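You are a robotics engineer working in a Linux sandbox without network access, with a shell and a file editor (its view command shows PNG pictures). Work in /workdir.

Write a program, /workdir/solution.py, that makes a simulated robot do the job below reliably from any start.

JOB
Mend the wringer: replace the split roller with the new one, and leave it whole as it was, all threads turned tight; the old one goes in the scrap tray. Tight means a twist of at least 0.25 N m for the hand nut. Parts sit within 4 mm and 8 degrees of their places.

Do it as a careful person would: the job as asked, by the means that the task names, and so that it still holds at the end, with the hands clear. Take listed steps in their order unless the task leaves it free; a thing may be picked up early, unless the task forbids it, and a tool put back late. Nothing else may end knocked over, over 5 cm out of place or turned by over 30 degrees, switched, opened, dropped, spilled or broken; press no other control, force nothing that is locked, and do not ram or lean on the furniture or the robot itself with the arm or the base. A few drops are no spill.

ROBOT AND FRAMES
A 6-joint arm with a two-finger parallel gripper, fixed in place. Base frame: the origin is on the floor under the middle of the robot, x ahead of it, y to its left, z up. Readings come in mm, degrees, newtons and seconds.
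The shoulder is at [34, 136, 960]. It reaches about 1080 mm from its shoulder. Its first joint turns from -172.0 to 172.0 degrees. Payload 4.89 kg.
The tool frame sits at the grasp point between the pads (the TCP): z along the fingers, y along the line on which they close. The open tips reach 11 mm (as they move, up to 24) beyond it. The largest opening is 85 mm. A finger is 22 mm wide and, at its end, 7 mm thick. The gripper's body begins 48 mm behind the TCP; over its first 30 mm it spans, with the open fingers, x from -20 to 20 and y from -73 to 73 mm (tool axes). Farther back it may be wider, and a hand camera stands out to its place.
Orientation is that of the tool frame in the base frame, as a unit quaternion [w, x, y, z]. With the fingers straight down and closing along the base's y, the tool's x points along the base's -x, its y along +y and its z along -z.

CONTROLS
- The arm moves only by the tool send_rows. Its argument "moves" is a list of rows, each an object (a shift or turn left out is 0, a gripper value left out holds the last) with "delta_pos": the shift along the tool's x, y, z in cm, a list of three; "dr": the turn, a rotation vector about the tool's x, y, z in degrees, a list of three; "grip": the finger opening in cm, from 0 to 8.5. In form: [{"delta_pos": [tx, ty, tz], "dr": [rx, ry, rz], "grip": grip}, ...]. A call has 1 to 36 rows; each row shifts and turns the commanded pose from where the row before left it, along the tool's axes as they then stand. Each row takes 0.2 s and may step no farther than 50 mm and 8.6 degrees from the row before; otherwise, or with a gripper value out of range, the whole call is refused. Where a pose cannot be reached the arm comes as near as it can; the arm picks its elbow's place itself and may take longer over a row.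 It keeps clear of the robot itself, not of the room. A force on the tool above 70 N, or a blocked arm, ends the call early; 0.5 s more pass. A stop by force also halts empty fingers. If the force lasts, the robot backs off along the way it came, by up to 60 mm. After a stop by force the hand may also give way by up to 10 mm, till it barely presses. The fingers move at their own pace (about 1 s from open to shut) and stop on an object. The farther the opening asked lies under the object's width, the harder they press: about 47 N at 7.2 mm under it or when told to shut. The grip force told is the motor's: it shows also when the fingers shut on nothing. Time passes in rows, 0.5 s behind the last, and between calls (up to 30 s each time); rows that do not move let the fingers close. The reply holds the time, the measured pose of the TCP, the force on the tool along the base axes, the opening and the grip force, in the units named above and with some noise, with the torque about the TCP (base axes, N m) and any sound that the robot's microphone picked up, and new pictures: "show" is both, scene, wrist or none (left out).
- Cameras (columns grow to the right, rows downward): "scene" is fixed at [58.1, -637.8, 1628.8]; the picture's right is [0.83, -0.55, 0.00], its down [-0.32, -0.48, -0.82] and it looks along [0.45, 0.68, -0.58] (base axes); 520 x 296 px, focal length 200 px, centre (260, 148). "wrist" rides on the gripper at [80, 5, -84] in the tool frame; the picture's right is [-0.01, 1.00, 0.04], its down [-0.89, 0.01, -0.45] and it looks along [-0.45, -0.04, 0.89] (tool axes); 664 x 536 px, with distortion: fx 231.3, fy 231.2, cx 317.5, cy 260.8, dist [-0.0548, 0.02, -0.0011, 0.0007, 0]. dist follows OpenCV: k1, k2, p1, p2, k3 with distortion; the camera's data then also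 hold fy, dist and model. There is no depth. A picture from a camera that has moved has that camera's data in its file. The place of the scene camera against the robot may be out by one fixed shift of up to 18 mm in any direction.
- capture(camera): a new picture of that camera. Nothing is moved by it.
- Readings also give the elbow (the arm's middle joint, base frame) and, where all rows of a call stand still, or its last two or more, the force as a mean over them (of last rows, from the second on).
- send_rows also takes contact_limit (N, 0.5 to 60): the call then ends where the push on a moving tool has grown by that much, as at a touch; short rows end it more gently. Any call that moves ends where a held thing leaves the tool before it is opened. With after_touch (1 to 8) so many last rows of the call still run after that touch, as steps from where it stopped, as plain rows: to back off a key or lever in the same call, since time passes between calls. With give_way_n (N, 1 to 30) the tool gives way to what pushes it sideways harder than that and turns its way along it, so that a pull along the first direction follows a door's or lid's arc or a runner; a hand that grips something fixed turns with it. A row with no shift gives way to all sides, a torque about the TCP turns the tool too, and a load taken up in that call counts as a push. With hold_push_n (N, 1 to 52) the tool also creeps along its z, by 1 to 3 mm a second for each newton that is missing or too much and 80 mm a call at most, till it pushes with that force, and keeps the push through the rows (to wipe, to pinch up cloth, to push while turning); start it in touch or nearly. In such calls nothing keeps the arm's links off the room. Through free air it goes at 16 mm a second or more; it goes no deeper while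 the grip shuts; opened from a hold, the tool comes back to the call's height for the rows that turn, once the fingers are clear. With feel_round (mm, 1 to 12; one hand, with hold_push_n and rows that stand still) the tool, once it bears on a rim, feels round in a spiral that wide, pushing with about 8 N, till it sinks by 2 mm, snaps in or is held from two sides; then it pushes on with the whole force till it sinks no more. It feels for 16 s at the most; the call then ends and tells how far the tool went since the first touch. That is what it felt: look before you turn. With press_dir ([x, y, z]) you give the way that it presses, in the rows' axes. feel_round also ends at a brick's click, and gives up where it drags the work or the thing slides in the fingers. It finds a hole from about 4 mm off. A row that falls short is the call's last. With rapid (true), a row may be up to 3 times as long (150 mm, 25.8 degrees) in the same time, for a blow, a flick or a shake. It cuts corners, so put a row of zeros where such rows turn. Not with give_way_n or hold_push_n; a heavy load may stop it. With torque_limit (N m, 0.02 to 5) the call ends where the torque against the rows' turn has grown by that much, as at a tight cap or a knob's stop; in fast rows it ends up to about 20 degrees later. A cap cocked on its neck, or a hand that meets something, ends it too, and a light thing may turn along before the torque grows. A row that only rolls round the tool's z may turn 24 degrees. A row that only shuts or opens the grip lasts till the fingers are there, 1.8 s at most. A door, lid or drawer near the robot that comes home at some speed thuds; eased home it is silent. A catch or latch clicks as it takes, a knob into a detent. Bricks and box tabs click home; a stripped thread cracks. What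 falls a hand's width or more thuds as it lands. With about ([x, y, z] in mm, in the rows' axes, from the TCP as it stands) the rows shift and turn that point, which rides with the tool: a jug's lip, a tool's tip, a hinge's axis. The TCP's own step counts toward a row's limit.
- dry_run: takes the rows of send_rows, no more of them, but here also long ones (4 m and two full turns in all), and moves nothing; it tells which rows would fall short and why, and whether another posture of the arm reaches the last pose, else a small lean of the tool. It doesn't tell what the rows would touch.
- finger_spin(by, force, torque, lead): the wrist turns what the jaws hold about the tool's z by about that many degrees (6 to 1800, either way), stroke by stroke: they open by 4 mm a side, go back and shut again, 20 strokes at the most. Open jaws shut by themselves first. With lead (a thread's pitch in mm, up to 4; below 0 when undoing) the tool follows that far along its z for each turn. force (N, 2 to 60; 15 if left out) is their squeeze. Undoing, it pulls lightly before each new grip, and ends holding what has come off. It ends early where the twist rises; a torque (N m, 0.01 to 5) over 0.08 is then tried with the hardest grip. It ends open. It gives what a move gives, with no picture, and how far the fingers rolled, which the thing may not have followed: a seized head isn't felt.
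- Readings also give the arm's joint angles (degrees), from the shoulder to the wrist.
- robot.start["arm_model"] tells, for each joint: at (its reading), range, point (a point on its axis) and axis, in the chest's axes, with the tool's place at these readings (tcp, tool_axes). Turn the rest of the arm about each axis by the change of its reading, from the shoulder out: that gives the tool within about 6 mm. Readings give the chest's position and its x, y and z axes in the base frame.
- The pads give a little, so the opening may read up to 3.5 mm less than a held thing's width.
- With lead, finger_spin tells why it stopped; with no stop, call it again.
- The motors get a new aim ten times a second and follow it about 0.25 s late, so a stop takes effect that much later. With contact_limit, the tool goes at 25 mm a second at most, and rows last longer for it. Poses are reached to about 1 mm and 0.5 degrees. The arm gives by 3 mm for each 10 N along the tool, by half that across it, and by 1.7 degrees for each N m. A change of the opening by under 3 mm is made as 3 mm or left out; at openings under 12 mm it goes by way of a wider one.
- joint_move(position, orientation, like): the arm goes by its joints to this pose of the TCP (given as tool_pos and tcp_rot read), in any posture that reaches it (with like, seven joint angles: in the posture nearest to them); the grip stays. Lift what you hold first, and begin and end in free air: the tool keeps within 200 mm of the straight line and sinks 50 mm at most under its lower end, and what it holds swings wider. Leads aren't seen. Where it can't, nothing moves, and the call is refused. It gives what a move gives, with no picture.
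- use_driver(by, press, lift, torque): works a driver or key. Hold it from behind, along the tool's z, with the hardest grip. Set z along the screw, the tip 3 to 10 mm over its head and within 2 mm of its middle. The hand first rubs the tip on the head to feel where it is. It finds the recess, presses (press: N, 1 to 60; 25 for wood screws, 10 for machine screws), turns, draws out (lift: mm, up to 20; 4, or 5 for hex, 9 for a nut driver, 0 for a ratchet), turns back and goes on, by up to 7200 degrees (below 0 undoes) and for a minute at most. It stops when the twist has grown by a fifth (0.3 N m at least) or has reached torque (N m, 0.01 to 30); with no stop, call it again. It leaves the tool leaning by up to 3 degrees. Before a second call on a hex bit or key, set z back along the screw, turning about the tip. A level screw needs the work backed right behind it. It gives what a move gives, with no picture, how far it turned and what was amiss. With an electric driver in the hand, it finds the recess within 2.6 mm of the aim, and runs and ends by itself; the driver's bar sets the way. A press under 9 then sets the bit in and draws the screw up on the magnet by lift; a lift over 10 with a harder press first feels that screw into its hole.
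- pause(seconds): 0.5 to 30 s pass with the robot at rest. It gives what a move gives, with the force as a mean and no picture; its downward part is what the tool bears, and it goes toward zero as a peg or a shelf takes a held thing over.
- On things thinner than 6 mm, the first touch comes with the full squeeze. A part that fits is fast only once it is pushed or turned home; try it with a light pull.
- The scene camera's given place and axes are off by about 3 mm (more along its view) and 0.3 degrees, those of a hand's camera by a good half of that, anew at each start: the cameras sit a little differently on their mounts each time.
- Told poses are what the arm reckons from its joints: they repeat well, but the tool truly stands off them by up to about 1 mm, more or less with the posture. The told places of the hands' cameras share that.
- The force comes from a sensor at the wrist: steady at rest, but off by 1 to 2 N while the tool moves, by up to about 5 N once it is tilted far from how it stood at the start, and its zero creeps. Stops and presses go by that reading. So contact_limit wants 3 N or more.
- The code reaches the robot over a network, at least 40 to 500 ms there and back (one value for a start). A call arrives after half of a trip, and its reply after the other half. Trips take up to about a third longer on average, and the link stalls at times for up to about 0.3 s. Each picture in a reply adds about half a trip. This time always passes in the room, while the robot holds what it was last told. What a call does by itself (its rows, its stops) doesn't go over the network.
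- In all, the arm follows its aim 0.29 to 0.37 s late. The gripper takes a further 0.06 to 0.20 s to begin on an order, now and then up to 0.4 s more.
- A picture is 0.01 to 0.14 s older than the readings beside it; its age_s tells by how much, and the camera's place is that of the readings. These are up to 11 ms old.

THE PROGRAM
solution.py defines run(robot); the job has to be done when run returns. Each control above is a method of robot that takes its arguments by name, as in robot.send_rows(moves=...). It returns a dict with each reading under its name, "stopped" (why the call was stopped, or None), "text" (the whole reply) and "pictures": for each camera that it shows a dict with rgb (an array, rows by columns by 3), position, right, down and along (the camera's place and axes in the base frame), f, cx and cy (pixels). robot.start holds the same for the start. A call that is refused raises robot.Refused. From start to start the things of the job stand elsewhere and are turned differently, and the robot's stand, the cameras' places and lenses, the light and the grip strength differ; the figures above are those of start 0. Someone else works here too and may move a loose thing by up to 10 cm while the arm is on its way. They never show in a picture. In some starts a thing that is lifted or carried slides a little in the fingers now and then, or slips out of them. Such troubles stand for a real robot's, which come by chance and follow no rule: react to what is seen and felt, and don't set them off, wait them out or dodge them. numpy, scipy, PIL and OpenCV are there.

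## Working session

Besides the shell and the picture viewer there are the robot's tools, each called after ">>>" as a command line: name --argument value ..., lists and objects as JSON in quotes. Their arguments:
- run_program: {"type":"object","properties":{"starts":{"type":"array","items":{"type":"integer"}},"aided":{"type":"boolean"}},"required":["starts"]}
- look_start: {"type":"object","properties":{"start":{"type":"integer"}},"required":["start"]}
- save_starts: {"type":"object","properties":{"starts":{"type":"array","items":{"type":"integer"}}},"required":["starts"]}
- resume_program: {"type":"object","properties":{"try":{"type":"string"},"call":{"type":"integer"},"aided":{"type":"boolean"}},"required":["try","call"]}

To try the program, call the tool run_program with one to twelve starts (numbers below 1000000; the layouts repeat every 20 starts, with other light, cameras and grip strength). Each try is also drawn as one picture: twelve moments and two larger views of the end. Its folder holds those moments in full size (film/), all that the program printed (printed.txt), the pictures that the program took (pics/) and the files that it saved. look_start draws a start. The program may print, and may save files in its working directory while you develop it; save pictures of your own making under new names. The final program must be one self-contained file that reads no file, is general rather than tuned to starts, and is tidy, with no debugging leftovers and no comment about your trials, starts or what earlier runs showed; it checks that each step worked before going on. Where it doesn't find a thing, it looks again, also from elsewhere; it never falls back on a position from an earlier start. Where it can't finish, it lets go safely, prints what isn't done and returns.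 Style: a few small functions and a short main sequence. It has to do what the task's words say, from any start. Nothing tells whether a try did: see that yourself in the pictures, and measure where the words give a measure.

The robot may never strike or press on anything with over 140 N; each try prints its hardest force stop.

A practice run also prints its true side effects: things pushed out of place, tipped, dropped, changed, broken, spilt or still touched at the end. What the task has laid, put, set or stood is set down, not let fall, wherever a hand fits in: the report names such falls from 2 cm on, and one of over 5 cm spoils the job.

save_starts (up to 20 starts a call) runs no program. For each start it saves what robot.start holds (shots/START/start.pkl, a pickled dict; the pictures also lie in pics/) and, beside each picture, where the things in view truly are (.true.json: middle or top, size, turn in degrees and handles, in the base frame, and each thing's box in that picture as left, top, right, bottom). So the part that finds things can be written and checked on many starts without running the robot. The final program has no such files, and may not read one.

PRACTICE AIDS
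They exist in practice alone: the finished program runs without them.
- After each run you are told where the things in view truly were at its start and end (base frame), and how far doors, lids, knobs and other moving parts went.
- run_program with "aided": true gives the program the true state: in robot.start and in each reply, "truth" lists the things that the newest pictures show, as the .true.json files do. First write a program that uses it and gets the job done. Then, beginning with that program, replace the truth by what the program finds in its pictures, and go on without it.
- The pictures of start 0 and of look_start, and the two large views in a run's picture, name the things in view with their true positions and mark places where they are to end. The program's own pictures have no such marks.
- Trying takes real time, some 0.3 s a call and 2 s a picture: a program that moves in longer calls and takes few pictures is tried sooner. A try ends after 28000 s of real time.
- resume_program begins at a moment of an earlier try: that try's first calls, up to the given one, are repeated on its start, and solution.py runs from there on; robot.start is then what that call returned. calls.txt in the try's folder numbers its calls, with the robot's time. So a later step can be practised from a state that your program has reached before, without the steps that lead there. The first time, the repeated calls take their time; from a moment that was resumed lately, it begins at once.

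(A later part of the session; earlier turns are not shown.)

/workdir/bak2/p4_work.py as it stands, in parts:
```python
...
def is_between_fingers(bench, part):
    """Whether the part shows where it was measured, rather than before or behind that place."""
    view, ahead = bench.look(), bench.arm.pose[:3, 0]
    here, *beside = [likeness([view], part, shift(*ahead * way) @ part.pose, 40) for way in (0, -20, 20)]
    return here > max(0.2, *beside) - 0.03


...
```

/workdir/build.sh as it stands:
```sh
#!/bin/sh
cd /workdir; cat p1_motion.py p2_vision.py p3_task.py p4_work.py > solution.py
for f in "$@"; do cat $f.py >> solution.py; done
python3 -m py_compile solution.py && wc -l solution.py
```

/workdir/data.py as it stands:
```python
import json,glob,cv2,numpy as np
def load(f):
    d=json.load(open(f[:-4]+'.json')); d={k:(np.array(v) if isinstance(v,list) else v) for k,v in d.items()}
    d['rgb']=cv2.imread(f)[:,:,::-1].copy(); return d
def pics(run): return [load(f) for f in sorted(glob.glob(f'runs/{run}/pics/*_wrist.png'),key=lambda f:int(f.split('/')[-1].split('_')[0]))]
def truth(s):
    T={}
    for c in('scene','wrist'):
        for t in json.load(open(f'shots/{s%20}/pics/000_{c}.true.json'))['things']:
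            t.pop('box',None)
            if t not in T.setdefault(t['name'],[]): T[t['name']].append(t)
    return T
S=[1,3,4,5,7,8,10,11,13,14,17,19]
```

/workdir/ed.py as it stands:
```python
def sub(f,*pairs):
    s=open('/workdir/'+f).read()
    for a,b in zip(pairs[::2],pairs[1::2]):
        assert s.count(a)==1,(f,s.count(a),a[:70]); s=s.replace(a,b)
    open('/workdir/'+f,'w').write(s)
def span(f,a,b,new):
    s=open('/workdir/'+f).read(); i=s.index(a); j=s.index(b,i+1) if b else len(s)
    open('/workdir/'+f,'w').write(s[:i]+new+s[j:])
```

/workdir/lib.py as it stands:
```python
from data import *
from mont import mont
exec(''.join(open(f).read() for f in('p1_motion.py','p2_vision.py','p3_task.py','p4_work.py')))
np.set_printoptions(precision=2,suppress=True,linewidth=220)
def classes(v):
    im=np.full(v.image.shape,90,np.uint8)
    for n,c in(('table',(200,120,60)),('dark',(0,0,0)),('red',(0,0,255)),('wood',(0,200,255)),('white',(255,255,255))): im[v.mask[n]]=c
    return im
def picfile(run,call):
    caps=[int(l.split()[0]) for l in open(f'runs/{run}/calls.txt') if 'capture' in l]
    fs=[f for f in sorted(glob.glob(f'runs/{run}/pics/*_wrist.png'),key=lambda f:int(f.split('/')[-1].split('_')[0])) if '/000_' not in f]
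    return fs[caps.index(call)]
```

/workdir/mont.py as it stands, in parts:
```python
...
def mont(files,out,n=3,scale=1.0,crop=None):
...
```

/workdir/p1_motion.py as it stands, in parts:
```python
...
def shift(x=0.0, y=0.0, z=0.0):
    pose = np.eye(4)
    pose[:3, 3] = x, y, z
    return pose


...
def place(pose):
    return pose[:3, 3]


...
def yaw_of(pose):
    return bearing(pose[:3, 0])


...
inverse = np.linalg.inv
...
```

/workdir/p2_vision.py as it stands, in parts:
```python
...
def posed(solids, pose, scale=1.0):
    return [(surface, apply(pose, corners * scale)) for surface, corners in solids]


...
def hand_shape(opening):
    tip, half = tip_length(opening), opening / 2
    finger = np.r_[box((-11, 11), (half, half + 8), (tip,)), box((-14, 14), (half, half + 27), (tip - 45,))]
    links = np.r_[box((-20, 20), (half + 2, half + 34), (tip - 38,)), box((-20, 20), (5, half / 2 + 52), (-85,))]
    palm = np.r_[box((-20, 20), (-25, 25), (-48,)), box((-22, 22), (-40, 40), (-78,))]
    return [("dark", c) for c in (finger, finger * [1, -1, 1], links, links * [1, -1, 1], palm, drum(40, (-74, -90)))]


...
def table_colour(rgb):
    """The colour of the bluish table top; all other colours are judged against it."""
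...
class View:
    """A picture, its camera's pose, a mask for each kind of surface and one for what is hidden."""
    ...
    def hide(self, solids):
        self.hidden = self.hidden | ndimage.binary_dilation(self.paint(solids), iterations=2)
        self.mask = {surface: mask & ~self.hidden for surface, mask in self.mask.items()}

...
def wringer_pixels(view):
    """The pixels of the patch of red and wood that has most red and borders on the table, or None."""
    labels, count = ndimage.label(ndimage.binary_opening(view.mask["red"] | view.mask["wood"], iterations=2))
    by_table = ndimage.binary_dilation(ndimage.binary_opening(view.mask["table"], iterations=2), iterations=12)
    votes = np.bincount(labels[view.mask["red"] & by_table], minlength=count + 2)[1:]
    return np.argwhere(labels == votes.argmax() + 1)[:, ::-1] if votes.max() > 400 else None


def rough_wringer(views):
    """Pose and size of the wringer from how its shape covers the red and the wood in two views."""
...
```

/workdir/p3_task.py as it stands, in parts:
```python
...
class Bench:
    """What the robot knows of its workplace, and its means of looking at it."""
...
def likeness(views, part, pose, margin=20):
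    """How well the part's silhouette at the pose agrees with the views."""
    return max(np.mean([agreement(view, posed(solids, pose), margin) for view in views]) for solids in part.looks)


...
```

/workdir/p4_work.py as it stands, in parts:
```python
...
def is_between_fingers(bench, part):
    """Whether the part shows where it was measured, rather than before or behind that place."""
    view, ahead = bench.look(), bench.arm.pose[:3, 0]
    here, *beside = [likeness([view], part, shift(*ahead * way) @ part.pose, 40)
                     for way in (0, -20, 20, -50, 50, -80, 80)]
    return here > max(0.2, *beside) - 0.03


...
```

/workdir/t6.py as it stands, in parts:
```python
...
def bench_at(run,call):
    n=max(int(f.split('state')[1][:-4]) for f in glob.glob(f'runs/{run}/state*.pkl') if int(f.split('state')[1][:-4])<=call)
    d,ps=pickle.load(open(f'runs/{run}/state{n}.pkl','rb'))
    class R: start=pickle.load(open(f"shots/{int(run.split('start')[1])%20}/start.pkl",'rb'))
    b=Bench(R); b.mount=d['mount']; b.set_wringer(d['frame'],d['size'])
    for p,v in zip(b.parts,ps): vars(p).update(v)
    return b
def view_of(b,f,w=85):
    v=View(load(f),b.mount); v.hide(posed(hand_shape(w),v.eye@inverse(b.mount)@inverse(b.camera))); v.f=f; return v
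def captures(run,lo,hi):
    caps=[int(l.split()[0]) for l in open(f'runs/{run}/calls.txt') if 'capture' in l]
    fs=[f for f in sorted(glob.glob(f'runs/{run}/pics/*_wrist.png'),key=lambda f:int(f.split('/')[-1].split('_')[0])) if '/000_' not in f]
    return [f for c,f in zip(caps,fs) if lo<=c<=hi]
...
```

```bash
cd /workdir && cat dbg.py && cat t6.py | head -80 && cat sh.rc && ls runs/024_start7 runs/024_start7/pics | head -80
```

```text
# ================= DEBUG HOOKS
import time as _t, traceback as _tb
np.set_printoptions(precision=2, suppress=True, linewidth=220)
_L = open('log.txt', 'w'); _G = {'n': 0, 't': 0, 'truth': None, 'pic': 0, 'depth': 0}
def _log(*a):
    print('%4d %4.0f' % (_G['n'], _G['t']), ' ' * _G['depth'], *a, file=_L, flush=True)
def _p(P): return np.r_[place(P), rotation_of(P)].round(1)
class _R:
    def __init__(s, r): s.r = r; s.start = r.start; s.Refused = r.Refused; _G['truth'] = r.start.get('truth'); s.fix()
    def fix(s):
        if 'wrist' not in s.start.get('pictures', {}) or 'tool_pos' not in s.start: s.start = s.send_rows(moves=[{}], show='wrist')
    def __getattr__(s, n):
        def f(**k):
            rep = getattr(s.r, n)(**k); _G['n'] += 1; _G['t'] = rep.get('time_s', _G['t'])
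            if n == 'capture' and rep.get('truth'): _G['truth'] = rep['truth']
            if rep.get('stopped') and not any(w in rep['stopped'] for w in ('as much as was asked',)): _log('STOP', rep['stopped'], rep['width'])
            for line in rep['text'].splitlines():
                if any(w in line for w in ('sound', 'heard', 'short')): _log('TEXT', line[:200])
            return rep
        return f
def _true(pose):
    if not _G['truth']: return ''
    t = min(_G['truth'], key=lambda t: length((np.array(t.get('centre', t.get('top'))) - place(pose) - Z*9) * [1, 1, .7]))
    return '%s err %s yaw %.1f' % (t['name'], (place(pose) - t.get('centre', t.get('top'))).round(1), wrap(yaw_of(pose) - t.get('yaw', 0), 90))
def _wrap(name, show=None):
    f = globals()[name]
    def g(*a, **k):
        if not show: _log('>', name, *[x.name for x in a if isinstance(x, Part)])
        _G['depth'] += 1
        try: r = f(*a, **k)
        except (Trouble, Defeat) as e: _log('TROUBLE', name, e); _G['failed'] = True; raise
        finally: _G['depth'] -= 1
        if show: show(r, *a, **k)
        return r
    g.__name__ = name; globals()[name] = g
def _draw(view, solids, col, im):
    for _, c in solids:
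        for p in view.project(blend(c, *view.outline(c))): cv2.circle(im, tuple(np.int32(p * 16).tolist()), 8, col, -1, shift=4)
def _picture(views, solids, poses):
    ims = []
    for view in views:
        im = np.uint8(np.clip(view.image * [130, 150, 170], 0, 255))[:, :, ::-1].copy(); im[view.hidden, 0] = 120; ims.append(im)
        for pose, col in zip(poses, ((0, 255, 0), (0, 0, 255))):
            if pose is not None: _draw(view, posed(solids, pose), col, im)
    _G['pic'] += 1; cv2.imwrite('f%03d_%d.jpg' % (_G['n'], _G['pic']), np.hstack(ims))
def _fit(r, views, solids, pose, pivot, spread, reaches):
    if reaches[0] < 20: return _G.setdefault('fits', []).append(r)
    _picture(views, solids, [r[0], pose]); _log('held#%d' % _G['pic'], _p(inverse(pose) @ r[0]), 'q%.2f' % r[1], _true(r[0]))
_wrap('fit_pose', _fit)
def _rec(r, b, views, p):
    fits = _G.pop('fits', []); sc = sorted([(q + likeness(views, p, P), q) for P, q in fits])[::-1]
    _picture(views, p.solids, [r]); _log('recognised#%d' % _G['pic'], p.name, len(views), 'of', len(sc), np.array(sc[:1]).ravel(), *([None] if r is None else [place(r).round(), r[:3, 2], _true(r)]))
def _wr(r, b, *a): _G['bench'] = b; _log('wringer k%.3f' % b.size, _true(b.bar.home), 'expect z', round(-9 * b.size, 1), _p(b.mount))
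_wrap('measure_wringer', _wr); _wrap('touch_wringer', _wr)
_wrap('exact_wringer', lambda r, *a: _log('exact q%.2f' % r[3]))
_wrap('choose_grip', lambda r, b, p, *a: _log('grip', _p(p.grip @ DOWN), 'tool z', (p.pose @ p.grip)[:3, 2], np.round(posture(p.pose @ p.grip)), 'room %.0f' % p.room))
_wrap('parking_spot', lambda r, b, p, *a: _log('spot', place(inverse(b.frame) @ r)))
for _n in ('take_off', 'scrap', 'put_in', 'find', 'lower_in', 'tighten', 'set_down', 'free_hand', 'tip_up', 'put_spring_on'):
    if _n in globals(): _wrap(_n)
_wrap('likeness', lambda r, v, s, m, g=20: g > 20 and _log('agreement %.2f' % r))
_wrap('agreement', lambda r, v, s, g: g == 0 and _log('coverage %.2f' % r))
_wrap('recognise', _rec)
_feel, _grip = Arm.feel, Arm.grip
def _f(s, pose, *a, **k):
    r = _feel(s, pose, *a, **k); _log('feel', a, r, (place(s.pose) - place(pose)).round(1), s.force, 'w', s.width); return r
def _g(s, o):
    tq = s.torque[2]; r = _grip(s, o)
    if o == 0 or abs(tq) > .15: _log('grip', round(o), r, s.force, 'tq before', tq)
    return r
Arm.feel, Arm.grip = _f, _g
import pickle as _pk, base64 as _b64
def _save(name):
    f = globals()[name]
    def g(*a):
        b = next(x for x in a if isinstance(x, Bench))
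        if _G['depth'] == 0: _pk.dump(({k: v for k, v in vars(b).items() if k in ('frame', 'size', 'mount')}, [{k: v for k, v in vars(p).items() if k in ('pose', 'home', 'fitted', 'rise', 'fell')} for p in b.parts + [b.tray]]), open('state%d.pkl' % _G['n'], 'wb'))
        return f(*a)
    g.__name__ = name; globals()[name] = g
for _n in ('take_off', 'scrap', 'put_in', 'tighten'): _save(_n)
def _restore(robot, text):
    d, ps = _pk.loads(_b64.b64decode(text)); b = _G['bench'] = Bench(robot); b.mount = d['mount']; b.set_wringer(d['frame'], d['size'])
    for p, v in zip(b.parts + [b.tray], ps): vars(p).update(v)
    return b
_run = run
def run(robot):
    t0 = _t.time()
    try: _run(_R(robot))
    except Exception: _log(_tb.format_exc()); print(_tb.format_exc()[-600:])
    if _G.get('failed'):
        try:
            b = _G['bench']; b.look(); b.arm.move(raised(b.arm.aim, 60)); b.held = None if b.arm.width < 10 else b.held
            b.look_at(apply(b.frame, [0, -100, 0]), 460); robot.capture(camera='scene')
        except Exception as e: _log('post', e)
    _log('END real %.0f cpu %.0f' % (_t.time() - t0, _t.process_time()))
# offline recognition on pictures of earlier runs
from lib import *
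import collections,pickle,time,sys,os
def bench_at(run,call):
    n=max(int(f.split('state')[1][:-4]) for f in glob.glob(f'runs/{run}/state*.pkl') if int(f.split('state')[1][:-4])<=call)
    d,ps=pickle.load(open(f'runs/{run}/state{n}.pkl','rb'))
    class R: start=pickle.load(open(f"shots/{int(run.split('start')[1])%20}/start.pkl",'rb'))
    b=Bench(R); b.mount=d['mount']; b.set_wringer(d['frame'],d['size'])
    for p,v in zip(b.parts,ps): vars(p).update(v)
    return b
def view_of(b,f,w=85):
    v=View(load(f),b.mount); v.hide(posed(hand_shape(w),v.eye@inverse(b.mount)@inverse(b.camera))); v.f=f; return v
def captures(run,lo,hi):
    caps=[int(l.split()[0]) for l in open(f'runs/{run}/calls.txt') if 'capture' in l]
    fs=[f for f in sorted(glob.glob(f'runs/{run}/pics/*_wrist.png'),key=lambda f:int(f.split('/')[-1].split('_')[0])) if '/000_' not in f]
    return [f for c,f in zip(caps,fs) if lo<=c<=hi]
def pick(b,part,run,lo,hi,P):
    vs=[view_of(b,f) for f in captures(run,lo,hi)]
    ok=[]
    for v in vs:
        v.hide(b.surroundings(part)); p=v.project(P)
        if (lo!=345 or v.eye[2,3]>b.table+330) and 40<p[0]<620 and 40<p[1]<400 and not v.hidden[int(p[1]),int(p[0])]: ok.append(v)
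    def cost(pair):
        d=[place(v.eye)-P for v in pair]; ang=np.degrees(np.arccos(min(1,unit(d[0])@unit(d[1]))))
        return abs(ang-26)*20+length(d[0])+length(d[1])
    return [view_of(b,v.f) for v in min(itertools.combinations(ok,2),key=cost)]
def show(v,solids,P,r):
    im=cv2.imread(v.f); z=160/r; p=v.project(P)
    M=np.array([[z,0,160-z*p[0]],[0,z,160-z*p[1]]]); im[v.hidden,0]=120; im=cv2.warpAffine(im,M,(320,320),flags=cv2.INTER_CUBIC)
    for _,c in solids:
        for q in v.project(blend(c,*v.outline(c))): cv2.circle(im,tuple(np.int32(M@np.r_[q,1]).tolist()),1,(0,255,0),-1)
    return im
if __name__=='__main__':
  import lib
  _fp=lib.fit_pose
  def fp(views,solids,*a):
    r=_fp(views,solids,*a); l=likeness(views,part,r[0])
    seen[(*(apply(r[0],part.middle)-P)[:2].round(-1).astype(int).tolist(),*r[0][:3,2].round(0).astype(int).tolist())].append((round(float(r[1]+l),2),round(float(r[1]),2)))
    return r
  lib.fit_pose=fp
  ims=[]
  for run,lo,hi,get,P in (('019_start4',236,300,'b.blocks[1]',[630,-391,791]),('019_start7',242,270,'b.nuts[0]',[244,-594,800]),('019_start10',195,215,'b.new',[953,-227,803]),
     ('019_start2',205,260,'b.blocks[1]',[753,-383,810]),('019_start4',236,300,'b.blocks[1].spring',[362,-629,779]),('019_start11',170,200,'b.new',[754,-262,776]),('019_start1',290,330,'b.blocks[0].spring',[695,-449,705]),('019_start1',345,450,'b.blocks[0].spring',[695,-449,705]),('019_start6',90,130,'b.nuts[1]',[291,-637,734])):
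    b=bench_at(run,lo); part=eval(get); part.fell=True; P=np.array(P,float)
    seen=collections.defaultdict(list); vs=pick(b,part,run,lo,hi,P); t=time.time(); print(run,part.name); pose=recognise(b,vs,part)
    print('  ->',None if pose is None else ((apply(pose,part.middle)-P).round(1),pose[:3,2]),'%.1fs'%(time.time()-t))
    print('    ',sorted([(max(v),k) for k,v in seen.items()])[::-1][:4])
    ims+=[show(v,[] if pose is None else posed(part.solids,pose),P,120 if 'roller' in part.name else 35) for v in vs]
  mont(ims,'v/a.png',6,0.75)
show() { awk -v a=$2 -v b=$3 '$1>=a && $1<=b' runs/$1/log.txt | grep -v -e agreement -e '> find ' -e 'TROUBLE put_in' -e '> put_in' -e '> free' | sed 's/  */ /g; s/ 0\. / 0 /g; s/-0\. /0 /g' | cut -c1-140; }
runs/024_start7:
calls.txt
f057_1.jpg
f091_2.jpg
f106_3.jpg
f121_4.jpg
f121_5.jpg
f121_6.jpg
f121_7.jpg
f121_8.jpg
f136_9.jpg
f145_10.jpg
f153_11.jpg
f155_12.jpg
f164_13.jpg
f168_14.jpg
f172_15.jpg
f174_16.jpg
f181_17.jpg
f236_18.jpg
f236_19.jpg
f236_20.jpg
f236_21.jpg
f236_22.jpg
f241_23.jpg
f241_24.jpg
f241_25.jpg
f241_26.jpg
f241_27.jpg
f246_28.jpg
f246_29.jpg
f246_30.jpg
f246_31.jpg
f246_32.jpg
f251_33.jpg
f251_34.jpg
f251_35.jpg
f251_36.jpg
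f251_37.jpg
f256_38.jpg
f256_39.jpg
f256_40.jpg
f256_41.jpg
f256_42.jpg
film
film.png
log.txt
pics
printed.txt
solution.py
state111.pkl
state126.pkl
state141.pkl
state168.pkl
state18.pkl
state62.pkl
state96.pkl

runs/024_start7/pics:
000_scene.json
000_scene.png
000_wrist.json
000_wrist.png
004_wrist.json
004_wrist.png
006_wrist.json
006_wrist.png
009_wrist.json
009_wrist.png
011_wrist.json
011_wrist.png
014_wrist.json
014_wrist.png
016_wrist.json
016_wrist.png
019_wrist.json
019_wrist.png
026_wrist.json
026_wrist.png
029_wrist.json
```

```bash
cd /workdir && awk '$1>=168 && $1<=184' runs/024_start7/log.txt | cut -c1-160; cat > t11.py <<'E'
from t6 import *
run='024_start7'
b=bench_at(run,170)
fs=captures(run,173,178); print(fs)
ims=[]
for f in fs:
    v=view_of(b,f,60); im=cv2.imread(f); ims.append(im); m=im.copy(); m[v.mask['white']]=(0,255,0); m[v.hidden,0]=200; ims.append(m)
mont(ims,'v/a.png',2,0.8)
E
python3 t11.py
```

```text
 168  437    recognised#14 scrap tray 2 of 1 [1.87 0.92] [ 203. -814.  788.] [0. 0. 1.] scrap tray err [  0.2   1.7 -10.6] yaw -0.4
 168  437  > put_in new roller
 168  437   > find new roller
 172  445    recognised#15 new roller 2 of 1 [1.91 0.98] [ 677. -404.  805.] [0. 0. 1.] new roller err [-0.1  0.8  0.4] yaw 0.5
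 172  445   grip [ 0.   0.   9.5 -0.   0.   0. ] tool z [ 0.  0. -1.] [-44.  23. 633.] room 11
 174  454   recognised#16 new roller 1 of 1 [1.93 0.96] [ 676. -404.  805.] [0. 0. 1.] new roller err [-0.8  0.6  0.5] yaw 0.4
 174  454   grip [ 0.   0.   9.5 -0.   0.   0. ] tool z [ 0.  0. -1.] [-44.  23. 632.] room 11
 176  462   feel (8,) False [-0.4  0.2 -0.2] [0.5 0.2 0.1] w 59.8
 177  462   agreement 0.72
 177  462   agreement 0.68
 177  462   agreement 0.72
 179  468   feel (25,) False [-0.1 -0.5 -0.4] [ 0.4  0.3 -4.4] w 44.5
 179  468   > lower_in new roller
 181  473    held#17 [ 0.   0.7 -0.8  0.   9.   0.6] q0.88 new roller err [-65.2 -43.3  13.7] yaw -0.4
 184  489    feel (12, 2.5) True [-1.4 -0.9 11.2] [ 0.9 -0.7 -0.5] w 43.2
['runs/024_start7/pics/215_wrist.png', 'runs/024_start7/pics/218_wrist.png']
```

View /workdir/v/a.png

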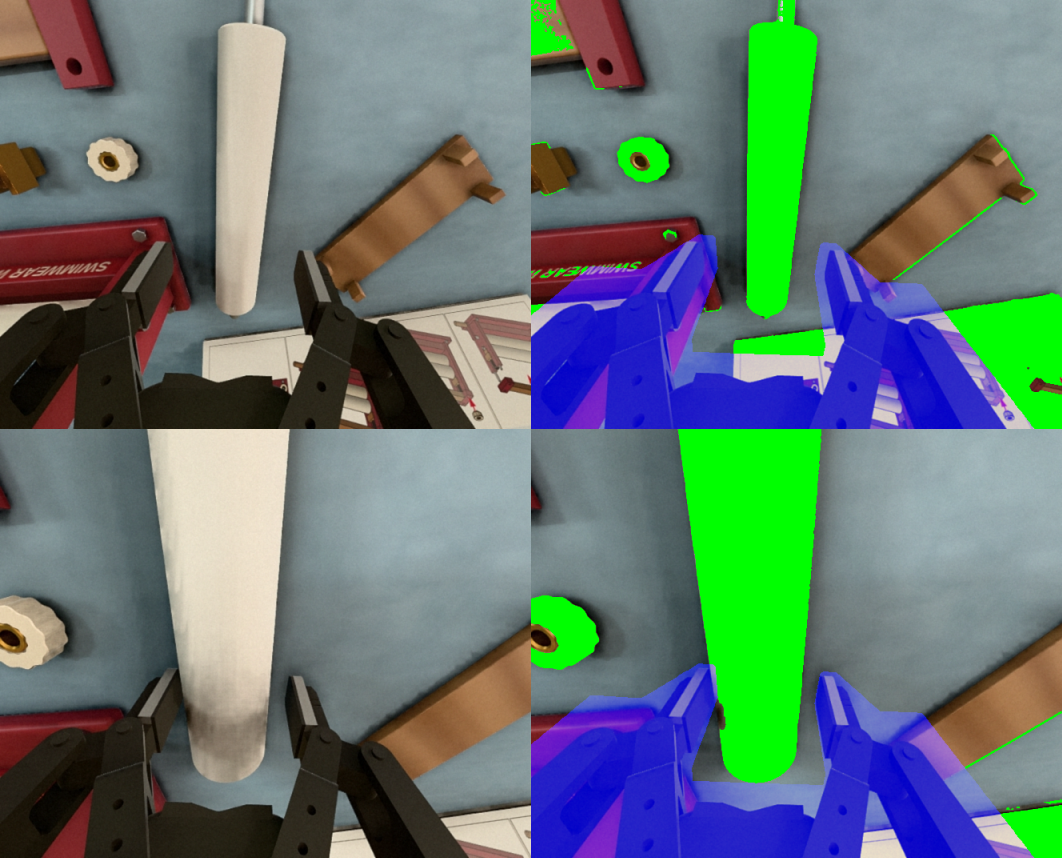

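```bash
cd /workdir && python3 - <<'E'
from ed import *
sub('p4_work.py','''    here, *beside = [likeness([view], part, shift(*ahead * way) @ part.pose, 40)
                     for way in (0, -20, 20, -50, 50, -80, 80)]
''','''    here, *beside = [likeness([view], part, shift(*ahead * way) @ part.pose, 40) for way in (0, -20, 20)]
''')
E
./build.sh dbg; awk 'length>120' p?_*.py | wc -l; cat stats.py
```

```text
1354 solution.py
0
import glob,re,collections,sys,numpy as np
D=collections.defaultdict(list)
for f in sorted(sum((glob.glob(f'runs/{r}_*/log.txt') for r in sys.argv[1:]),[])):
    for l in open(f):
        m=re.search(r'recognised#\d+ (.*) (\d) of \d+ \[ *(\S+) +(\S+) *\] \[.*\] \[.*\] (.*) err \[(.*)\]',l)
        if m: D[m[1],m[2]].append((float(m[3]),round(float(np.hypot(*list(map(float,m[6].split()))[:2])),1),f.split('/')[1][2:].replace('_start','.')+'@'+l.split()[0]))
for k,v in sorted(D.items()): print(k,len(v),'low',sorted(v)[:3],'med',np.median([a[0] for a in v]),'err',sorted(v,key=lambda a:-a[1])[:2])
```

>>> run_program --starts '[205,208,212,214,215,217,218,219,200,202,207,209]'

```text
start 205: the program ran to its end; ended at 925 s after 464 calls; force stops 0; side effects: none; picture: runs/027_start205/film.png
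truly, at the start (base frame, mm): new roller middle [795.0, -99.0, 724.0], turned -124.0 degrees; bearing block middle [614.0, 57.0, 837.0], turned -97.0 degrees; bearing block middle [588.0, -173.0, 837.0], turned -97.0 degrees; top bar middle [601.0, -58.0, 888.0], turned -97.0 degrees; hand nut middle [591.0, 60.0, 905.0], turned -97.0 degrees; hand nut middle [611.0, -176.0, 905.0], turned -97.0 degrees; split roller middle [601.0, -58.0, 810.0], turned -97.0 degrees; wring scrap top [522.0, -358.0, 708.0], turned -67.0 degrees; wringer crank middle [600.0, -70.0, 769.0], turned to 0.0 degrees (shut 0.0, open 360.0); leaflet middle [820.0, 245.0, 838.0], turned -99.0 degrees
truly, at the end (base frame, mm): new roller middle [601.0, -60.0, 810.0], turned -97.0 degrees; bearing block middle [615.0, 57.0, 837.0], turned -97.0 degrees; pressure spring middle [614.0, 57.0, 864.0], turned -97.0 degrees; bearing block middle [588.0, -174.0, 837.0], turned -96.0 degrees; pressure spring middle [588.0, -174.0, 864.0], turned -97.0 degrees; top bar middle [602.0, -58.0, 888.0], turned -97.0 degrees; hand nut middle [591.0, 60.0, 905.0], turned -24.0 degrees; hand nut middle [611.0, -176.0, 905.0], turned 72.0 degrees; split roller middle [526.0, -355.0, 728.0], turned 23.0 degrees; wring scrap top [522.0, -359.0, 708.0], turned -67.0 degrees; wringer crank middle [600.0, -70.0, 769.0], turned to 0.0 degrees (shut 0.0, open 360.0)
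truly, parts that move: wringer crank turns from 0 (shut) to 360 (open) degrees: 0 at the start, 0 to 0 on the way, 0 at the end
Trouble: the hand nut did not go into its place
The wringer is mended.

start 208: the program ran to its end; ended at 1276 s after 521 calls; force stops 0; side effects: none; picture: runs/027_start208/film.png
truly, at the start (base frame, mm): new roller middle [652.0, -530.0, 789.0], turned -25.0 degrees; bearing block middle [633.0, -618.0, 910.0], turned -141.0 degrees; pressure spring middle [633.0, -618.0, 939.0], turned -141.0 degrees; top bar middle [537.0, -695.0, 964.0], turned -141.0 degrees; split roller middle [537.0, -695.0, 881.0], turned -141.0 degrees; wring scrap top [207.0, -851.0, 772.0], turned -159.0 degrees
truly, at the end (base frame, mm): new roller middle [536.0, -696.0, 881.0], turned 39.0 degrees; bearing block middle [633.0, -617.0, 910.0], turned -141.0 degrees; bearing block middle [440.0, -772.0, 910.0], turned -141.0 degrees; top bar middle [537.0, -695.0, 964.0], turned -141.0 degrees; hand nut middle [617.0, -599.0, 982.0], turned 15.0 degrees; hand nut middle [456.0, -791.0, 982.0], turned -51.0 degrees; split roller middle [206.0, -849.0, 793.0], turned -69.0 degrees; wringer crank middle [527.0, -703.0, 837.0], turned to 0.0 degrees (shut 0.0, open 360.0)
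truly, parts that move: wringer crank turns from 0 (shut) to 360 (open) degrees: 0 at the start, 0 to 0 on the way, 0 at the end
Trouble: the hand nut is no longer where it was seen
The wringer is mended.

start 212: the program ran to its end; ended at 900 s after 372 calls; force stops 0; side effects: none; picture: runs/027_start212/film.png
truly, at the start (base frame, mm): new roller middle [737.0, -212.0, 792.0], turned -57.0 degrees; bearing block middle [706.0, -290.0, 910.0], turned -128.0 degrees; pressure spring middle [706.0, -290.0, 938.0], turned -128.0 degrees; bearing block middle [558.0, -479.0, 910.0], turned -128.0 degrees; pressure spring middle [558.0, -479.0, 938.0], turned -128.0 degrees; top bar middle [632.0, -384.0, 963.0], turned -128.0 degrees; hand nut middle [688.0, -275.0, 982.0], turned 36.0 degrees; hand nut middle [577.0, -494.0, 981.0], turned -128.0 degrees; split roller middle [632.0, -384.0, 882.0], turned -128.0 degrees; wring scrap top [426.0, -658.0, 776.0], turned -150.0 degrees
truly, at the end (base frame, mm): new roller middle [632.0, -386.0, 882.0], turned -128.0 degrees; bearing block middle [706.0, -290.0, 910.0], turned -128.0 degrees; pressure spring middle [706.0, -290.0, 938.0], turned -128.0 degrees; bearing block middle [558.0, -479.0, 910.0], turned -128.0 degrees; pressure spring middle [558.0, -480.0, 938.0], turned -128.0 degrees; top bar middle [634.0, -384.0, 963.0], turned -128.0 degrees; hand nut middle [577.0, -494.0, 981.0], turned -117.0 degrees; split roller middle [417.0, -669.0, 796.0], turned -61.0 degrees; wring scrap top [426.0, -658.0, 776.0], turned -150.0 degrees; wringer crank middle [625.0, -394.0, 839.0], turned to 0.0 degrees (shut 0.0, open 360.0)
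truly, parts that move: wringer crank turns from 0 (shut) to 360 (open) degrees: 0 at the start, 0 to 0 on the way, 0 at the end
Trouble: something is in the way of the new roller
The wringer is mended.

start 214: the program ran to its end; ended at 62 s after 36 calls; force stops 0; side effects: none; picture: runs/027_start214/film.png
truly, at the start (base frame, mm): new roller middle [689.0, -399.0, 700.0], turned 148.0 degrees; bearing block middle [601.0, -463.0, 804.0], turned -139.0 degrees; bearing block middle [441.0, -605.0, 804.0], turned -139.0 degrees; pressure spring middle [441.0, -605.0, 830.0], turned -139.0 degrees; top bar middle [521.0, -534.0, 851.0], turned -139.0 degrees; hand nut middle [587.0, -447.0, 867.0], turned -139.0 degrees; hand nut middle [455.0, -621.0, 869.0], turned -155.0 degrees; split roller middle [521.0, -534.0, 780.0], turned -139.0 degrees; wring scrap top [375.0, -759.0, 685.0], turned -129.0 degrees
truly, at the end (base frame, mm): new roller middle [689.0, -399.0, 700.0], turned 148.0 degrees; bearing block middle [601.0, -463.0, 804.0], turned -139.0 degrees; bearing block middle [441.0, -605.0, 804.0], turned -139.0 degrees; top bar middle [521.0, -534.0, 851.0], turned -139.0 degrees; hand nut middle [587.0, -447.0, 867.0], turned -139.0 degrees; hand nut middle [455.0, -621.0, 869.0], turned -155.0 degrees; split roller middle [521.0, -534.0, 780.0], turned -139.0 degrees
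truly, parts that move: wringer crank turns from 0 (shut) to 360 (open) degrees: 0 at the start, 0 to 0 on the way, 0 at the end
Stopped, as a move was stopped (out of reach). Not done: the whole job.

start 215: the program ran to its end; ended at 1056 s after 383 calls; force stops 0; side effects: none; picture: runs/027_start215/film.png
truly, at the start (base frame, mm): new roller middle [721.0, 110.0, 784.0], turned -154.0 degrees; bearing block middle [801.0, -206.0, 913.0], turned -87.0 degrees; pressure spring middle [801.0, -206.0, 944.0], turned -87.0 degrees; top bar middle [793.0, -74.0, 971.0], turned -87.0 degrees; hand nut middle [759.0, 57.0, 992.0], turned -136.0 degrees; hand nut middle [827.0, -204.0, 993.0], turned -56.0 degrees; split roller middle [793.0, -74.0, 882.0], turned -87.0 degrees; wring scrap top [742.0, -508.0, 766.0], turned -65.0 degrees
truly, at the end (base frame, mm): new roller middle [794.0, -75.0, 882.0], turned -87.0 degrees; bearing block middle [786.0, 58.0, 913.0], turned -87.0 degrees; bearing block middle [801.0, -206.0, 913.0], turned -87.0 degrees; top bar middle [794.0, -74.0, 971.0], turned -87.0 degrees; hand nut middle [759.0, 57.0, 991.0], turned -163.0 degrees; hand nut middle [827.0, -204.0, 991.0], turned -25.0 degrees; split roller middle [745.0, -506.0, 788.0], turned 25.0 degrees; wring scrap top [742.0, -508.0, 766.0], turned -65.0 degrees; wringer crank middle [794.0, -87.0, 835.0], turned to 0.0 degrees (shut 0.0, open 360.0)
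truly, parts that move: wringer crank turns from 0 (shut) to 360 (open) degrees: 0 at the start, 0 to 0 on the way, 0 at the end
Trouble: the hand nut is no longer where it was seen
The wringer is mended.

start 217: the program ran to its end; ended at 971 s after 374 calls; force stops 0; side effects: none; picture: runs/027_start217/film.png
truly, at the start (base frame, mm): new roller middle [339.0, -503.0, 737.0], turned -145.0 degrees; bearing block middle [543.0, -506.0, 854.0], turned -149.0 degrees; bearing block middle [339.0, -627.0, 854.0], turned -149.0 degrees; pressure spring middle [339.0, -627.0, 882.0], turned -149.0 degrees; top bar middle [441.0, -566.0, 906.0], turned -149.0 degrees; hand nut middle [531.0, -485.0, 926.0], turned -128.0 degrees; split roller middle [441.0, -566.0, 826.0], turned -149.0 degrees; wring scrap top [133.0, -716.0, 721.0], turned -178.0 degrees
truly, at the end (base frame, mm): new roller middle [440.0, -568.0, 826.0], turned -149.0 degrees; bearing block middle [543.0, -506.0, 854.0], turned -149.0 degrees; bearing block middle [338.0, -627.0, 854.0], turned -149.0 degrees; top bar middle [441.0, -567.0, 906.0], turned -149.0 degrees; hand nut middle [351.0, -648.0, 924.0], turned 69.0 degrees; split roller middle [118.0, -722.0, 741.0], turned -88.0 degrees; wring scrap top [133.0, -716.0, 721.0], turned -178.0 degrees; wringer crank middle [430.0, -573.0, 784.0], turned to 0.0 degrees (shut 0.0, open 360.0); scrap tray middle [133.0, -716.0, 732.0], turned -178.0 degrees
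truly, parts that move: wringer crank turns from 0 (shut) to 360 (open) degrees: 0 at the start, 0 to 0 on the way, 0 at the end
The wringer is mended.

start 218: the program ran to its end; ended at 968 s after 380 calls; force stops 0; side effects: none; picture: runs/027_start218/film.png
truly, at the start (base frame, mm): new roller middle [830.0, 175.0, 822.0], turned 9.0 degrees; bearing block middle [808.0, -10.0, 947.0], turned -99.0 degrees; bearing block middle [765.0, -280.0, 947.0], turned -99.0 degrees; top bar middle [787.0, -145.0, 1007.0], turned -99.0 degrees; hand nut middle [781.0, -6.0, 1028.0], turned 60.0 degrees; hand nut middle [792.0, -284.0, 1028.0], turned 150.0 degrees; split roller middle [787.0, -145.0, 916.0], turned -99.0 degrees; wring scrap top [778.0, -584.0, 795.0], turned -103.0 degrees
truly, at the end (base frame, mm): new roller middle [786.0, -147.0, 916.0], turned -99.0 degrees; bearing block middle [809.0, -10.0, 947.0], turned -99.0 degrees; bearing block middle [764.0, -281.0, 947.0], turned -99.0 degrees; top bar middle [787.0, -145.0, 1007.0], turned -99.0 degrees; hand nut middle [781.0, -6.0, 1027.0], turned 89.0 degrees; hand nut middle [792.0, -284.0, 1027.0], turned -135.0 degrees; split roller middle [784.0, -581.0, 818.0], turned -13.0 degrees; wring scrap top [778.0, -584.0, 795.0], turned -103.0 degrees; wringer crank middle [784.0, -159.0, 867.0], turned to 0.0 degrees (shut 0.0, open 360.0)
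truly, parts that move: wringer crank turns from 0 (shut) to 360 (open) degrees: 0 at the start, 0 to 0 on the way, 0 at the end
The wringer is mended.

start 219: the program ran to its end; ended at 827 s after 354 calls; force stops 0; side effects: none; picture: runs/027_start219/film.png
truly, at the start (base frame, mm): new roller middle [906.0, -176.0, 706.0], turned 126.0 degrees; bearing block middle [743.0, -470.0, 819.0], turned -134.0 degrees; bearing block middle [583.0, -638.0, 819.0], turned -134.0 degrees; top bar middle [663.0, -554.0, 870.0], turned -134.0 degrees; hand nut middle [726.0, -454.0, 888.0], turned 70.0 degrees; hand nut middle [600.0, -654.0, 887.0], turned -134.0 degrees; split roller middle [663.0, -554.0, 792.0], turned -134.0 degrees; wring scrap top [413.0, -723.0, 690.0], turned -156.0 degrees
truly, at the end (base frame, mm): new roller middle [662.0, -555.0, 792.0], turned 46.0 degrees; bearing block middle [743.0, -469.0, 819.0], turned -134.0 degrees; bearing block middle [582.0, -638.0, 819.0], turned -134.0 degrees; pressure spring middle [582.0, -638.0, 847.0], turned -134.0 degrees; top bar middle [663.0, -554.0, 870.0], turned -134.0 degrees; hand nut middle [726.0, -454.0, 887.0], turned 38.0 degrees; hand nut middle [600.0, -654.0, 887.0], turned -97.0 degrees; split roller middle [402.0, -733.0, 710.0], turned -65.0 degrees; wring scrap top [413.0, -723.0, 690.0], turned -156.0 degrees; wringer crank middle [655.0, -562.0, 751.0], turned to 0.0 degrees (shut 0.0, open 360.0); scrap tray middle [413.0, -723.0, 700.0], turned -156.0 degrees
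truly, parts that move: wringer crank turns from 0 (shut) to 360 (open) degrees: 0 at the start, 0 to 0 on the way, 0 at the end
The wringer is mended.

start 200: the program ran to its end; ended at 835 s after 337 calls; force stops 0; side effects: none; picture: runs/027_start200/film.png
truly, at the start (base frame, mm): new roller middle [656.0, 513.0, 806.0], turned 0.0 degrees; bearing block middle [748.0, 346.0, 920.0], turned -80.0 degrees; bearing block middle [789.0, 101.0, 920.0], turned -80.0 degrees; pressure spring middle [789.0, 101.0, 949.0], turned -80.0 degrees; top bar middle [768.0, 223.0, 975.0], turned -80.0 degrees; hand nut middle [723.0, 342.0, 995.0], turned 120.0 degrees; hand nut middle [814.0, 105.0, 993.0], turned -80.0 degrees; split roller middle [768.0, 223.0, 891.0], turned -80.0 degrees; wring scrap top [740.0, -140.0, 781.0], turned -88.0 degrees
truly, at the end (base frame, mm): new roller middle [768.0, 222.0, 891.0], turned -80.0 degrees; bearing block middle [747.0, 346.0, 920.0], turned -80.0 degrees; bearing block middle [789.0, 100.0, 920.0], turned -80.0 degrees; top bar middle [768.0, 222.0, 975.0], turned -81.0 degrees; hand nut middle [723.0, 342.0, 993.0], turned -79.0 degrees; hand nut middle [814.0, 105.0, 993.0], turned 39.0 degrees; split roller middle [745.0, -139.0, 802.0], turned 2.0 degrees; wring scrap top [741.0, -140.0, 781.0], turned -88.0 degrees; wringer crank middle [770.0, 211.0, 846.0], turned to 0.0 degrees (shut 0.0, open 360.0); scrap tray middle [741.0, -140.0, 792.0], turned -88.0 degrees
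truly, parts that move: wringer crank turns from 0 (shut) to 360 (open) degrees: 0 at the start, 0 to 0 on the way, 0 at the end
The wringer is mended.

start 202: the program ran to its end; ended at 817 s after 345 calls; force stops 0; side effects: none; picture: runs/027_start202/film.png
truly, at the start (base frame, mm): new roller middle [760.0, -306.0, 820.0], turned -54.0 degrees; bearing block middle [691.0, -426.0, 938.0], turned -139.0 degrees; pressure spring middle [691.0, -426.0, 969.0], turned -139.0 degrees; top bar middle [594.0, -512.0, 995.0], turned -139.0 degrees; hand nut middle [674.0, -407.0, 1015.0], turned 16.0 degrees; split roller middle [594.0, -512.0, 909.0], turned -139.0 degrees; wring scrap top [291.0, -864.0, 794.0], turned -111.0 degrees
truly, at the end (base frame, mm): new roller middle [593.0, -513.0, 908.0], turned -138.0 degrees; bearing block middle [497.0, -598.0, 938.0], turned -139.0 degrees; top bar middle [595.0, -512.0, 995.0], turned -139.0 degrees; hand nut middle [674.0, -407.0, 1015.0], turned 125.0 degrees; hand nut middle [514.0, -617.0, 1015.0], turned 38.0 degrees; split roller middle [296.0, -863.0, 816.0], turned -21.0 degrees; wring scrap top [291.0, -864.0, 794.0], turned -111.0 degrees; wringer crank middle [584.0, -521.0, 862.0], turned to 0.0 degrees (shut 0.0, open 360.0)
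truly, parts that move: wringer crank turns from 0 (shut) to 360 (open) degrees: 0 at the start, 0 to 0 on the way, 0 at the end
The wringer is mended.

start 207: the program ran to its end; ended at 959 s after 349 calls; force stops 0; side effects: none; picture: runs/027_start207/film.png
truly, at the start (base frame, mm): new roller middle [677.0, -405.0, 805.0], turned -67.0 degrees; bearing block middle [417.0, -675.0, 933.0], turned -146.0 degrees; pressure spring middle [417.0, -675.0, 964.0], turned -146.0 degrees; top bar middle [526.0, -602.0, 991.0], turned -146.0 degrees; hand nut middle [621.0, -507.0, 1013.0], turned 132.0 degrees; hand nut middle [432.0, -696.0, 1011.0], turned -24.0 degrees; split roller middle [526.0, -602.0, 903.0], turned -146.0 degrees; wring scrap top [203.0, -816.0, 787.0], turned -163.0 degrees
truly, at the end (base frame, mm): new roller middle [525.0, -602.0, 903.0], turned -146.0 degrees; bearing block middle [635.0, -529.0, 933.0], turned -146.0 degrees; bearing block middle [417.0, -675.0, 933.0], turned -146.0 degrees; top bar middle [527.0, -602.0, 991.0], turned -146.0 degrees; hand nut middle [621.0, -507.0, 1010.0], turned -58.0 degrees; hand nut middle [432.0, -696.0, 1010.0], turned 136.0 degrees; split roller middle [204.0, -819.0, 809.0], turned -73.0 degrees; wring scrap top [203.0, -816.0, 787.0], turned -163.0 degrees; wringer crank middle [515.0, -609.0, 856.0], turned to 0.0 degrees (shut 0.0, open 360.0)
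truly, parts that move: wringer crank turns from 0 (shut) to 360 (open) degrees: 0 at the start, 0 to 0 on the way, 0 at the end
The wringer is mended.

start 209: the program ran to its end; ended at 911 s after 357 calls; force stops 0; side effects: none; picture: runs/027_start209/film.png
truly, at the start (base frame, mm): new roller middle [609.0, -316.0, 811.0], turned -55.0 degrees; bearing block middle [582.0, -462.0, 932.0], turned -133.0 degrees; pressure spring middle [582.0, -462.0, 961.0], turned -133.0 degrees; bearing block middle [412.0, -642.0, 932.0], turned -133.0 degrees; top bar middle [497.0, -552.0, 986.0], turned -133.0 degrees; hand nut middle [564.0, -445.0, 1006.0], turned -112.0 degrees; hand nut middle [430.0, -659.0, 1005.0], turned 86.0 degrees; split roller middle [497.0, -552.0, 903.0], turned -133.0 degrees; wring scrap top [292.0, -864.0, 794.0], turned -134.0 degrees
truly, at the end (base frame, mm): new roller middle [495.0, -553.0, 903.0], turned -133.0 degrees; bearing block middle [411.0, -643.0, 932.0], turned -133.0 degrees; pressure spring middle [412.0, -643.0, 961.0], turned -134.0 degrees; top bar middle [498.0, -552.0, 986.0], turned -133.0 degrees; hand nut middle [564.0, -445.0, 1005.0], turned 37.0 degrees; hand nut middle [430.0, -659.0, 1005.0], turned -86.0 degrees; split roller middle [293.0, -861.0, 814.0], turned -44.0 degrees; wring scrap top [292.0, -865.0, 794.0], turned -134.0 degrees; wringer crank middle [488.0, -561.0, 859.0], turned to 0.0 degrees (shut 0.0, open 360.0); scrap tray middle [292.0, -865.0, 805.0], turned -134.0 degrees
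truly, parts that move: wringer crank turns from 0 (shut) to 360 (open) degrees: 0 at the start, 0 to 0 on the way, 0 at the end
The wringer is mended.
```

```bash
cd /workdir; cat runs/027_start214/log.txt | cut -c1-200; cut -c1-100 runs/027_start214/calls.txt | head -40; ls runs/027_start214/pics/*.png; python3 - <<'E'
from lib import *
fs=sorted(glob.glob('runs/027_start214/pics/*_wrist.png'))
mont([cv2.imread(f) for f in fs[:12]],'v/a.png',4,0.55)
E
```

```text
  15   22   exact q0.05
  15   22   TROUBLE measure_wringer what is in sight is not the wringer
  31   49   exact q0.00
  31   49   TROUBLE measure_wringer what is in sight is not the wringer
  34   60  TEXT out of reach, approached as far as the arm can: row 15 (row 15: the arm would meet the robot's body; short by 18.0 mm and 3.0 degrees)
  36   62  TEXT out of reach, approached as far as the arm can: row 1 (row 1: the arm would meet the robot's body; short by 35.0 mm and 0.0 degrees)
  36   62  post 'bench'
  36   62  END real 45 cpu 3
1 1.1 s send_rows
2 3.4 s send_rows
3 3.5 s capture
4 6.4 s send_rows
5 6.5 s capture
6 8.5 s send_rows
7 8.6 s capture
8 10.8 s send_rows
9 10.8 s capture
10 14.6 s send_rows
11 14.7 s capture
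12 18.1 s send_rows
13 18.2 s capture
14 21.6 s send_rows
15 21.6 s capture
16 27.8 s send_rows
17 27.9 s capture
18 32.3 s send_rows
19 32.4 s capture
20 34.1 s send_rows
21 34.2 s capture
22 36.2 s send_rows
23 36.3 s capture
24 38.7 s send_rows
25 38.7 s capture
26 42.1 s send_rows
27 42.2 s capture
28 45.6 s send_rows
29 45.6 s capture
30 49.0 s send_rows
31 49.1 s capture
32 56.2 s send_rows
33 56.2 s capture
34 60.0 s send_rows
35 60.9 s send_rows
36 61.8 s send_rows
runs/027_start214/pics/000_scene.png
runs/027_start214/pics/000_wrist.png
runs/027_start214/pics/003_wrist.png
runs/027_start214/pics/006_wrist.png
runs/027_start214/pics/008_wrist.png
runs/027_start214/pics/010_wrist.png
runs/027_start214/pics/013_wrist.png
runs/027_start214/pics/015_wrist.png
runs/027_start214/pics/018_wrist.png
runs/027_start214/pics/021_wrist.png
runs/027_start214/pics/023_wrist.png
runs/027_start214/pics/026_wrist.png
runs/027_start214/pics/028_wrist.png
runs/027_start214/pics/030_wrist.png
runs/027_start214/pics/033_wrist.png
runs/027_start214/pics/035_wrist.png
runs/027_start214/pics/038_wrist.png
runs/027_start214/pics/041_wrist.png
```

View /workdir/v/a.png

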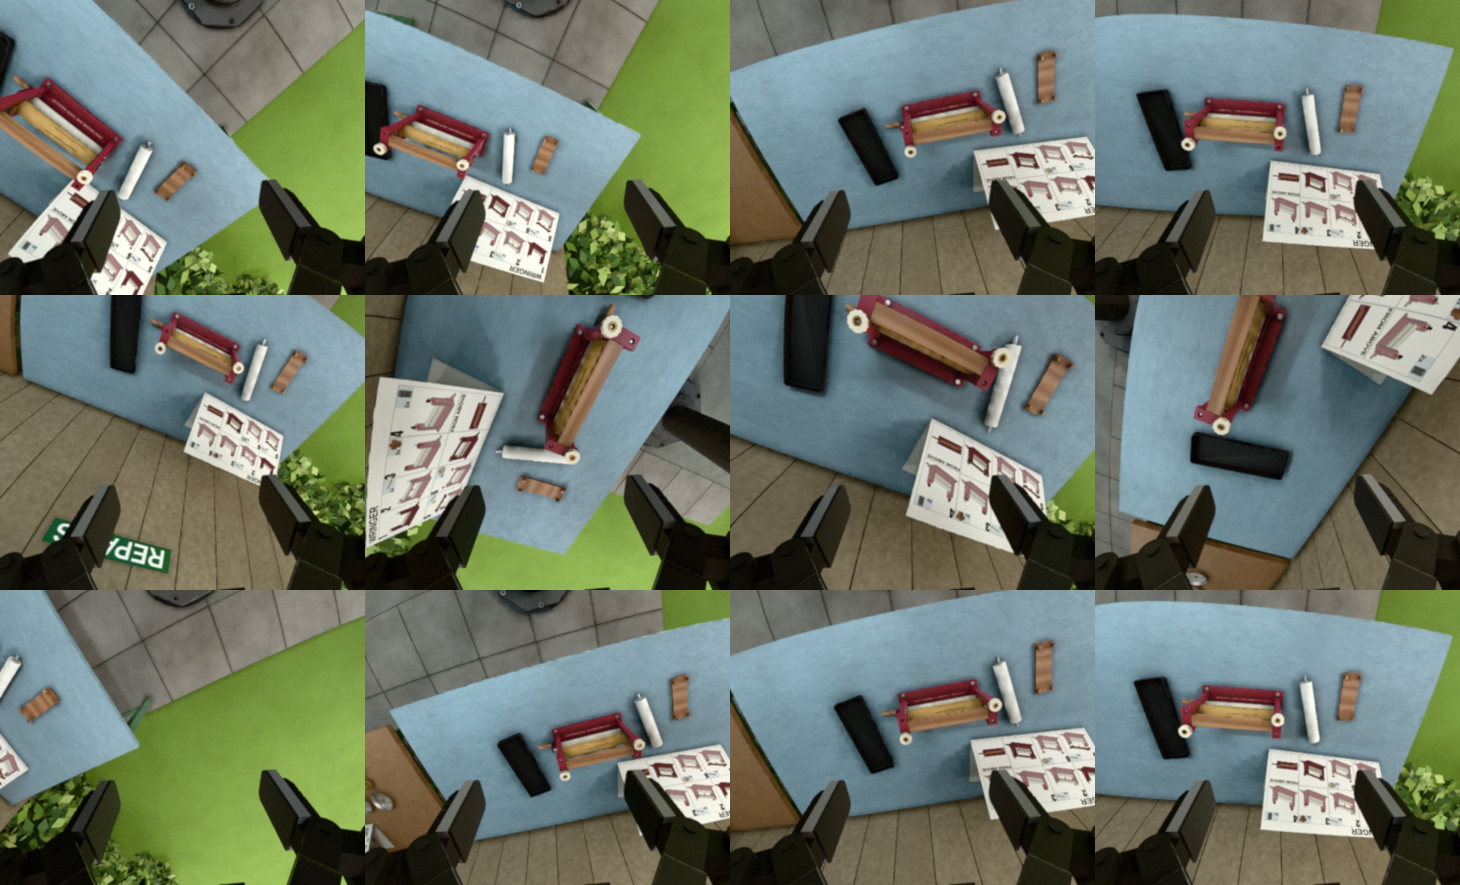

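```bash
cd /workdir && cat lib.py && cat > t12.py <<'E'
from lib import *
import pickle
run='027_start214'
fs=sorted(glob.glob(f'runs/{run}/pics/*_wrist.png'))
cam=None
def vw(f):
    v=View(load(f)); return v
st=pickle.load(open('shots/14/start.pkl','rb'))
class R: start=st
b=Bench(R)
vs=[vw(f) for f in fs[2:4]]
for v in vs: v.hide(posed(hand_shape(85),v.eye@inverse(b.camera)))
print([table_colour(load(f)['rgb']) for f in fs[:8]])
fr,k=rough_wringer(vs); print(place(fr),yaw_of(fr),k)
ims=[]
for v,f in zip(vs,fs[2:4]):
    im=cv2.imread(f); p=wringer_pixels(v); im[p[:,1],p[:,0],1]=255; ims+=[classes(v),im]
mont(ims,'v/a.png',2,0.9)
E
python3 t12.py
```

```text
from data import *
from mont import mont
exec(''.join(open(f).read() for f in('p1_motion.py','p2_vision.py','p3_task.py','p4_work.py')))
np.set_printoptions(precision=2,suppress=True,linewidth=220)
def classes(v):
    im=np.full(v.image.shape,90,np.uint8)
    for n,c in(('table',(200,120,60)),('dark',(0,0,0)),('red',(0,0,255)),('wood',(0,200,255)),('white',(255,255,255))): im[v.mask[n]]=c
    return im
def picfile(run,call):
    caps=[int(l.split()[0]) for l in open(f'runs/{run}/calls.txt') if 'capture' in l]
    fs=[f for f in sorted(glob.glob(f'runs/{run}/pics/*_wrist.png'),key=lambda f:int(f.split('/')[-1].split('_')[0])) if '/000_' not in f]
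    return fs[caps.index(call)]
[array([134., 164., 176.]), array([137., 168., 180.]), array([124., 152., 163.]), array([124., 152., 163.]), array([115., 144., 155.]), array([121., 145., 154.]), array([100., 126., 136.]), array([106., 134., 145.])]
[ 515.93 -533.08  689.06] -139.1831240896991 0.8429417236355561
```

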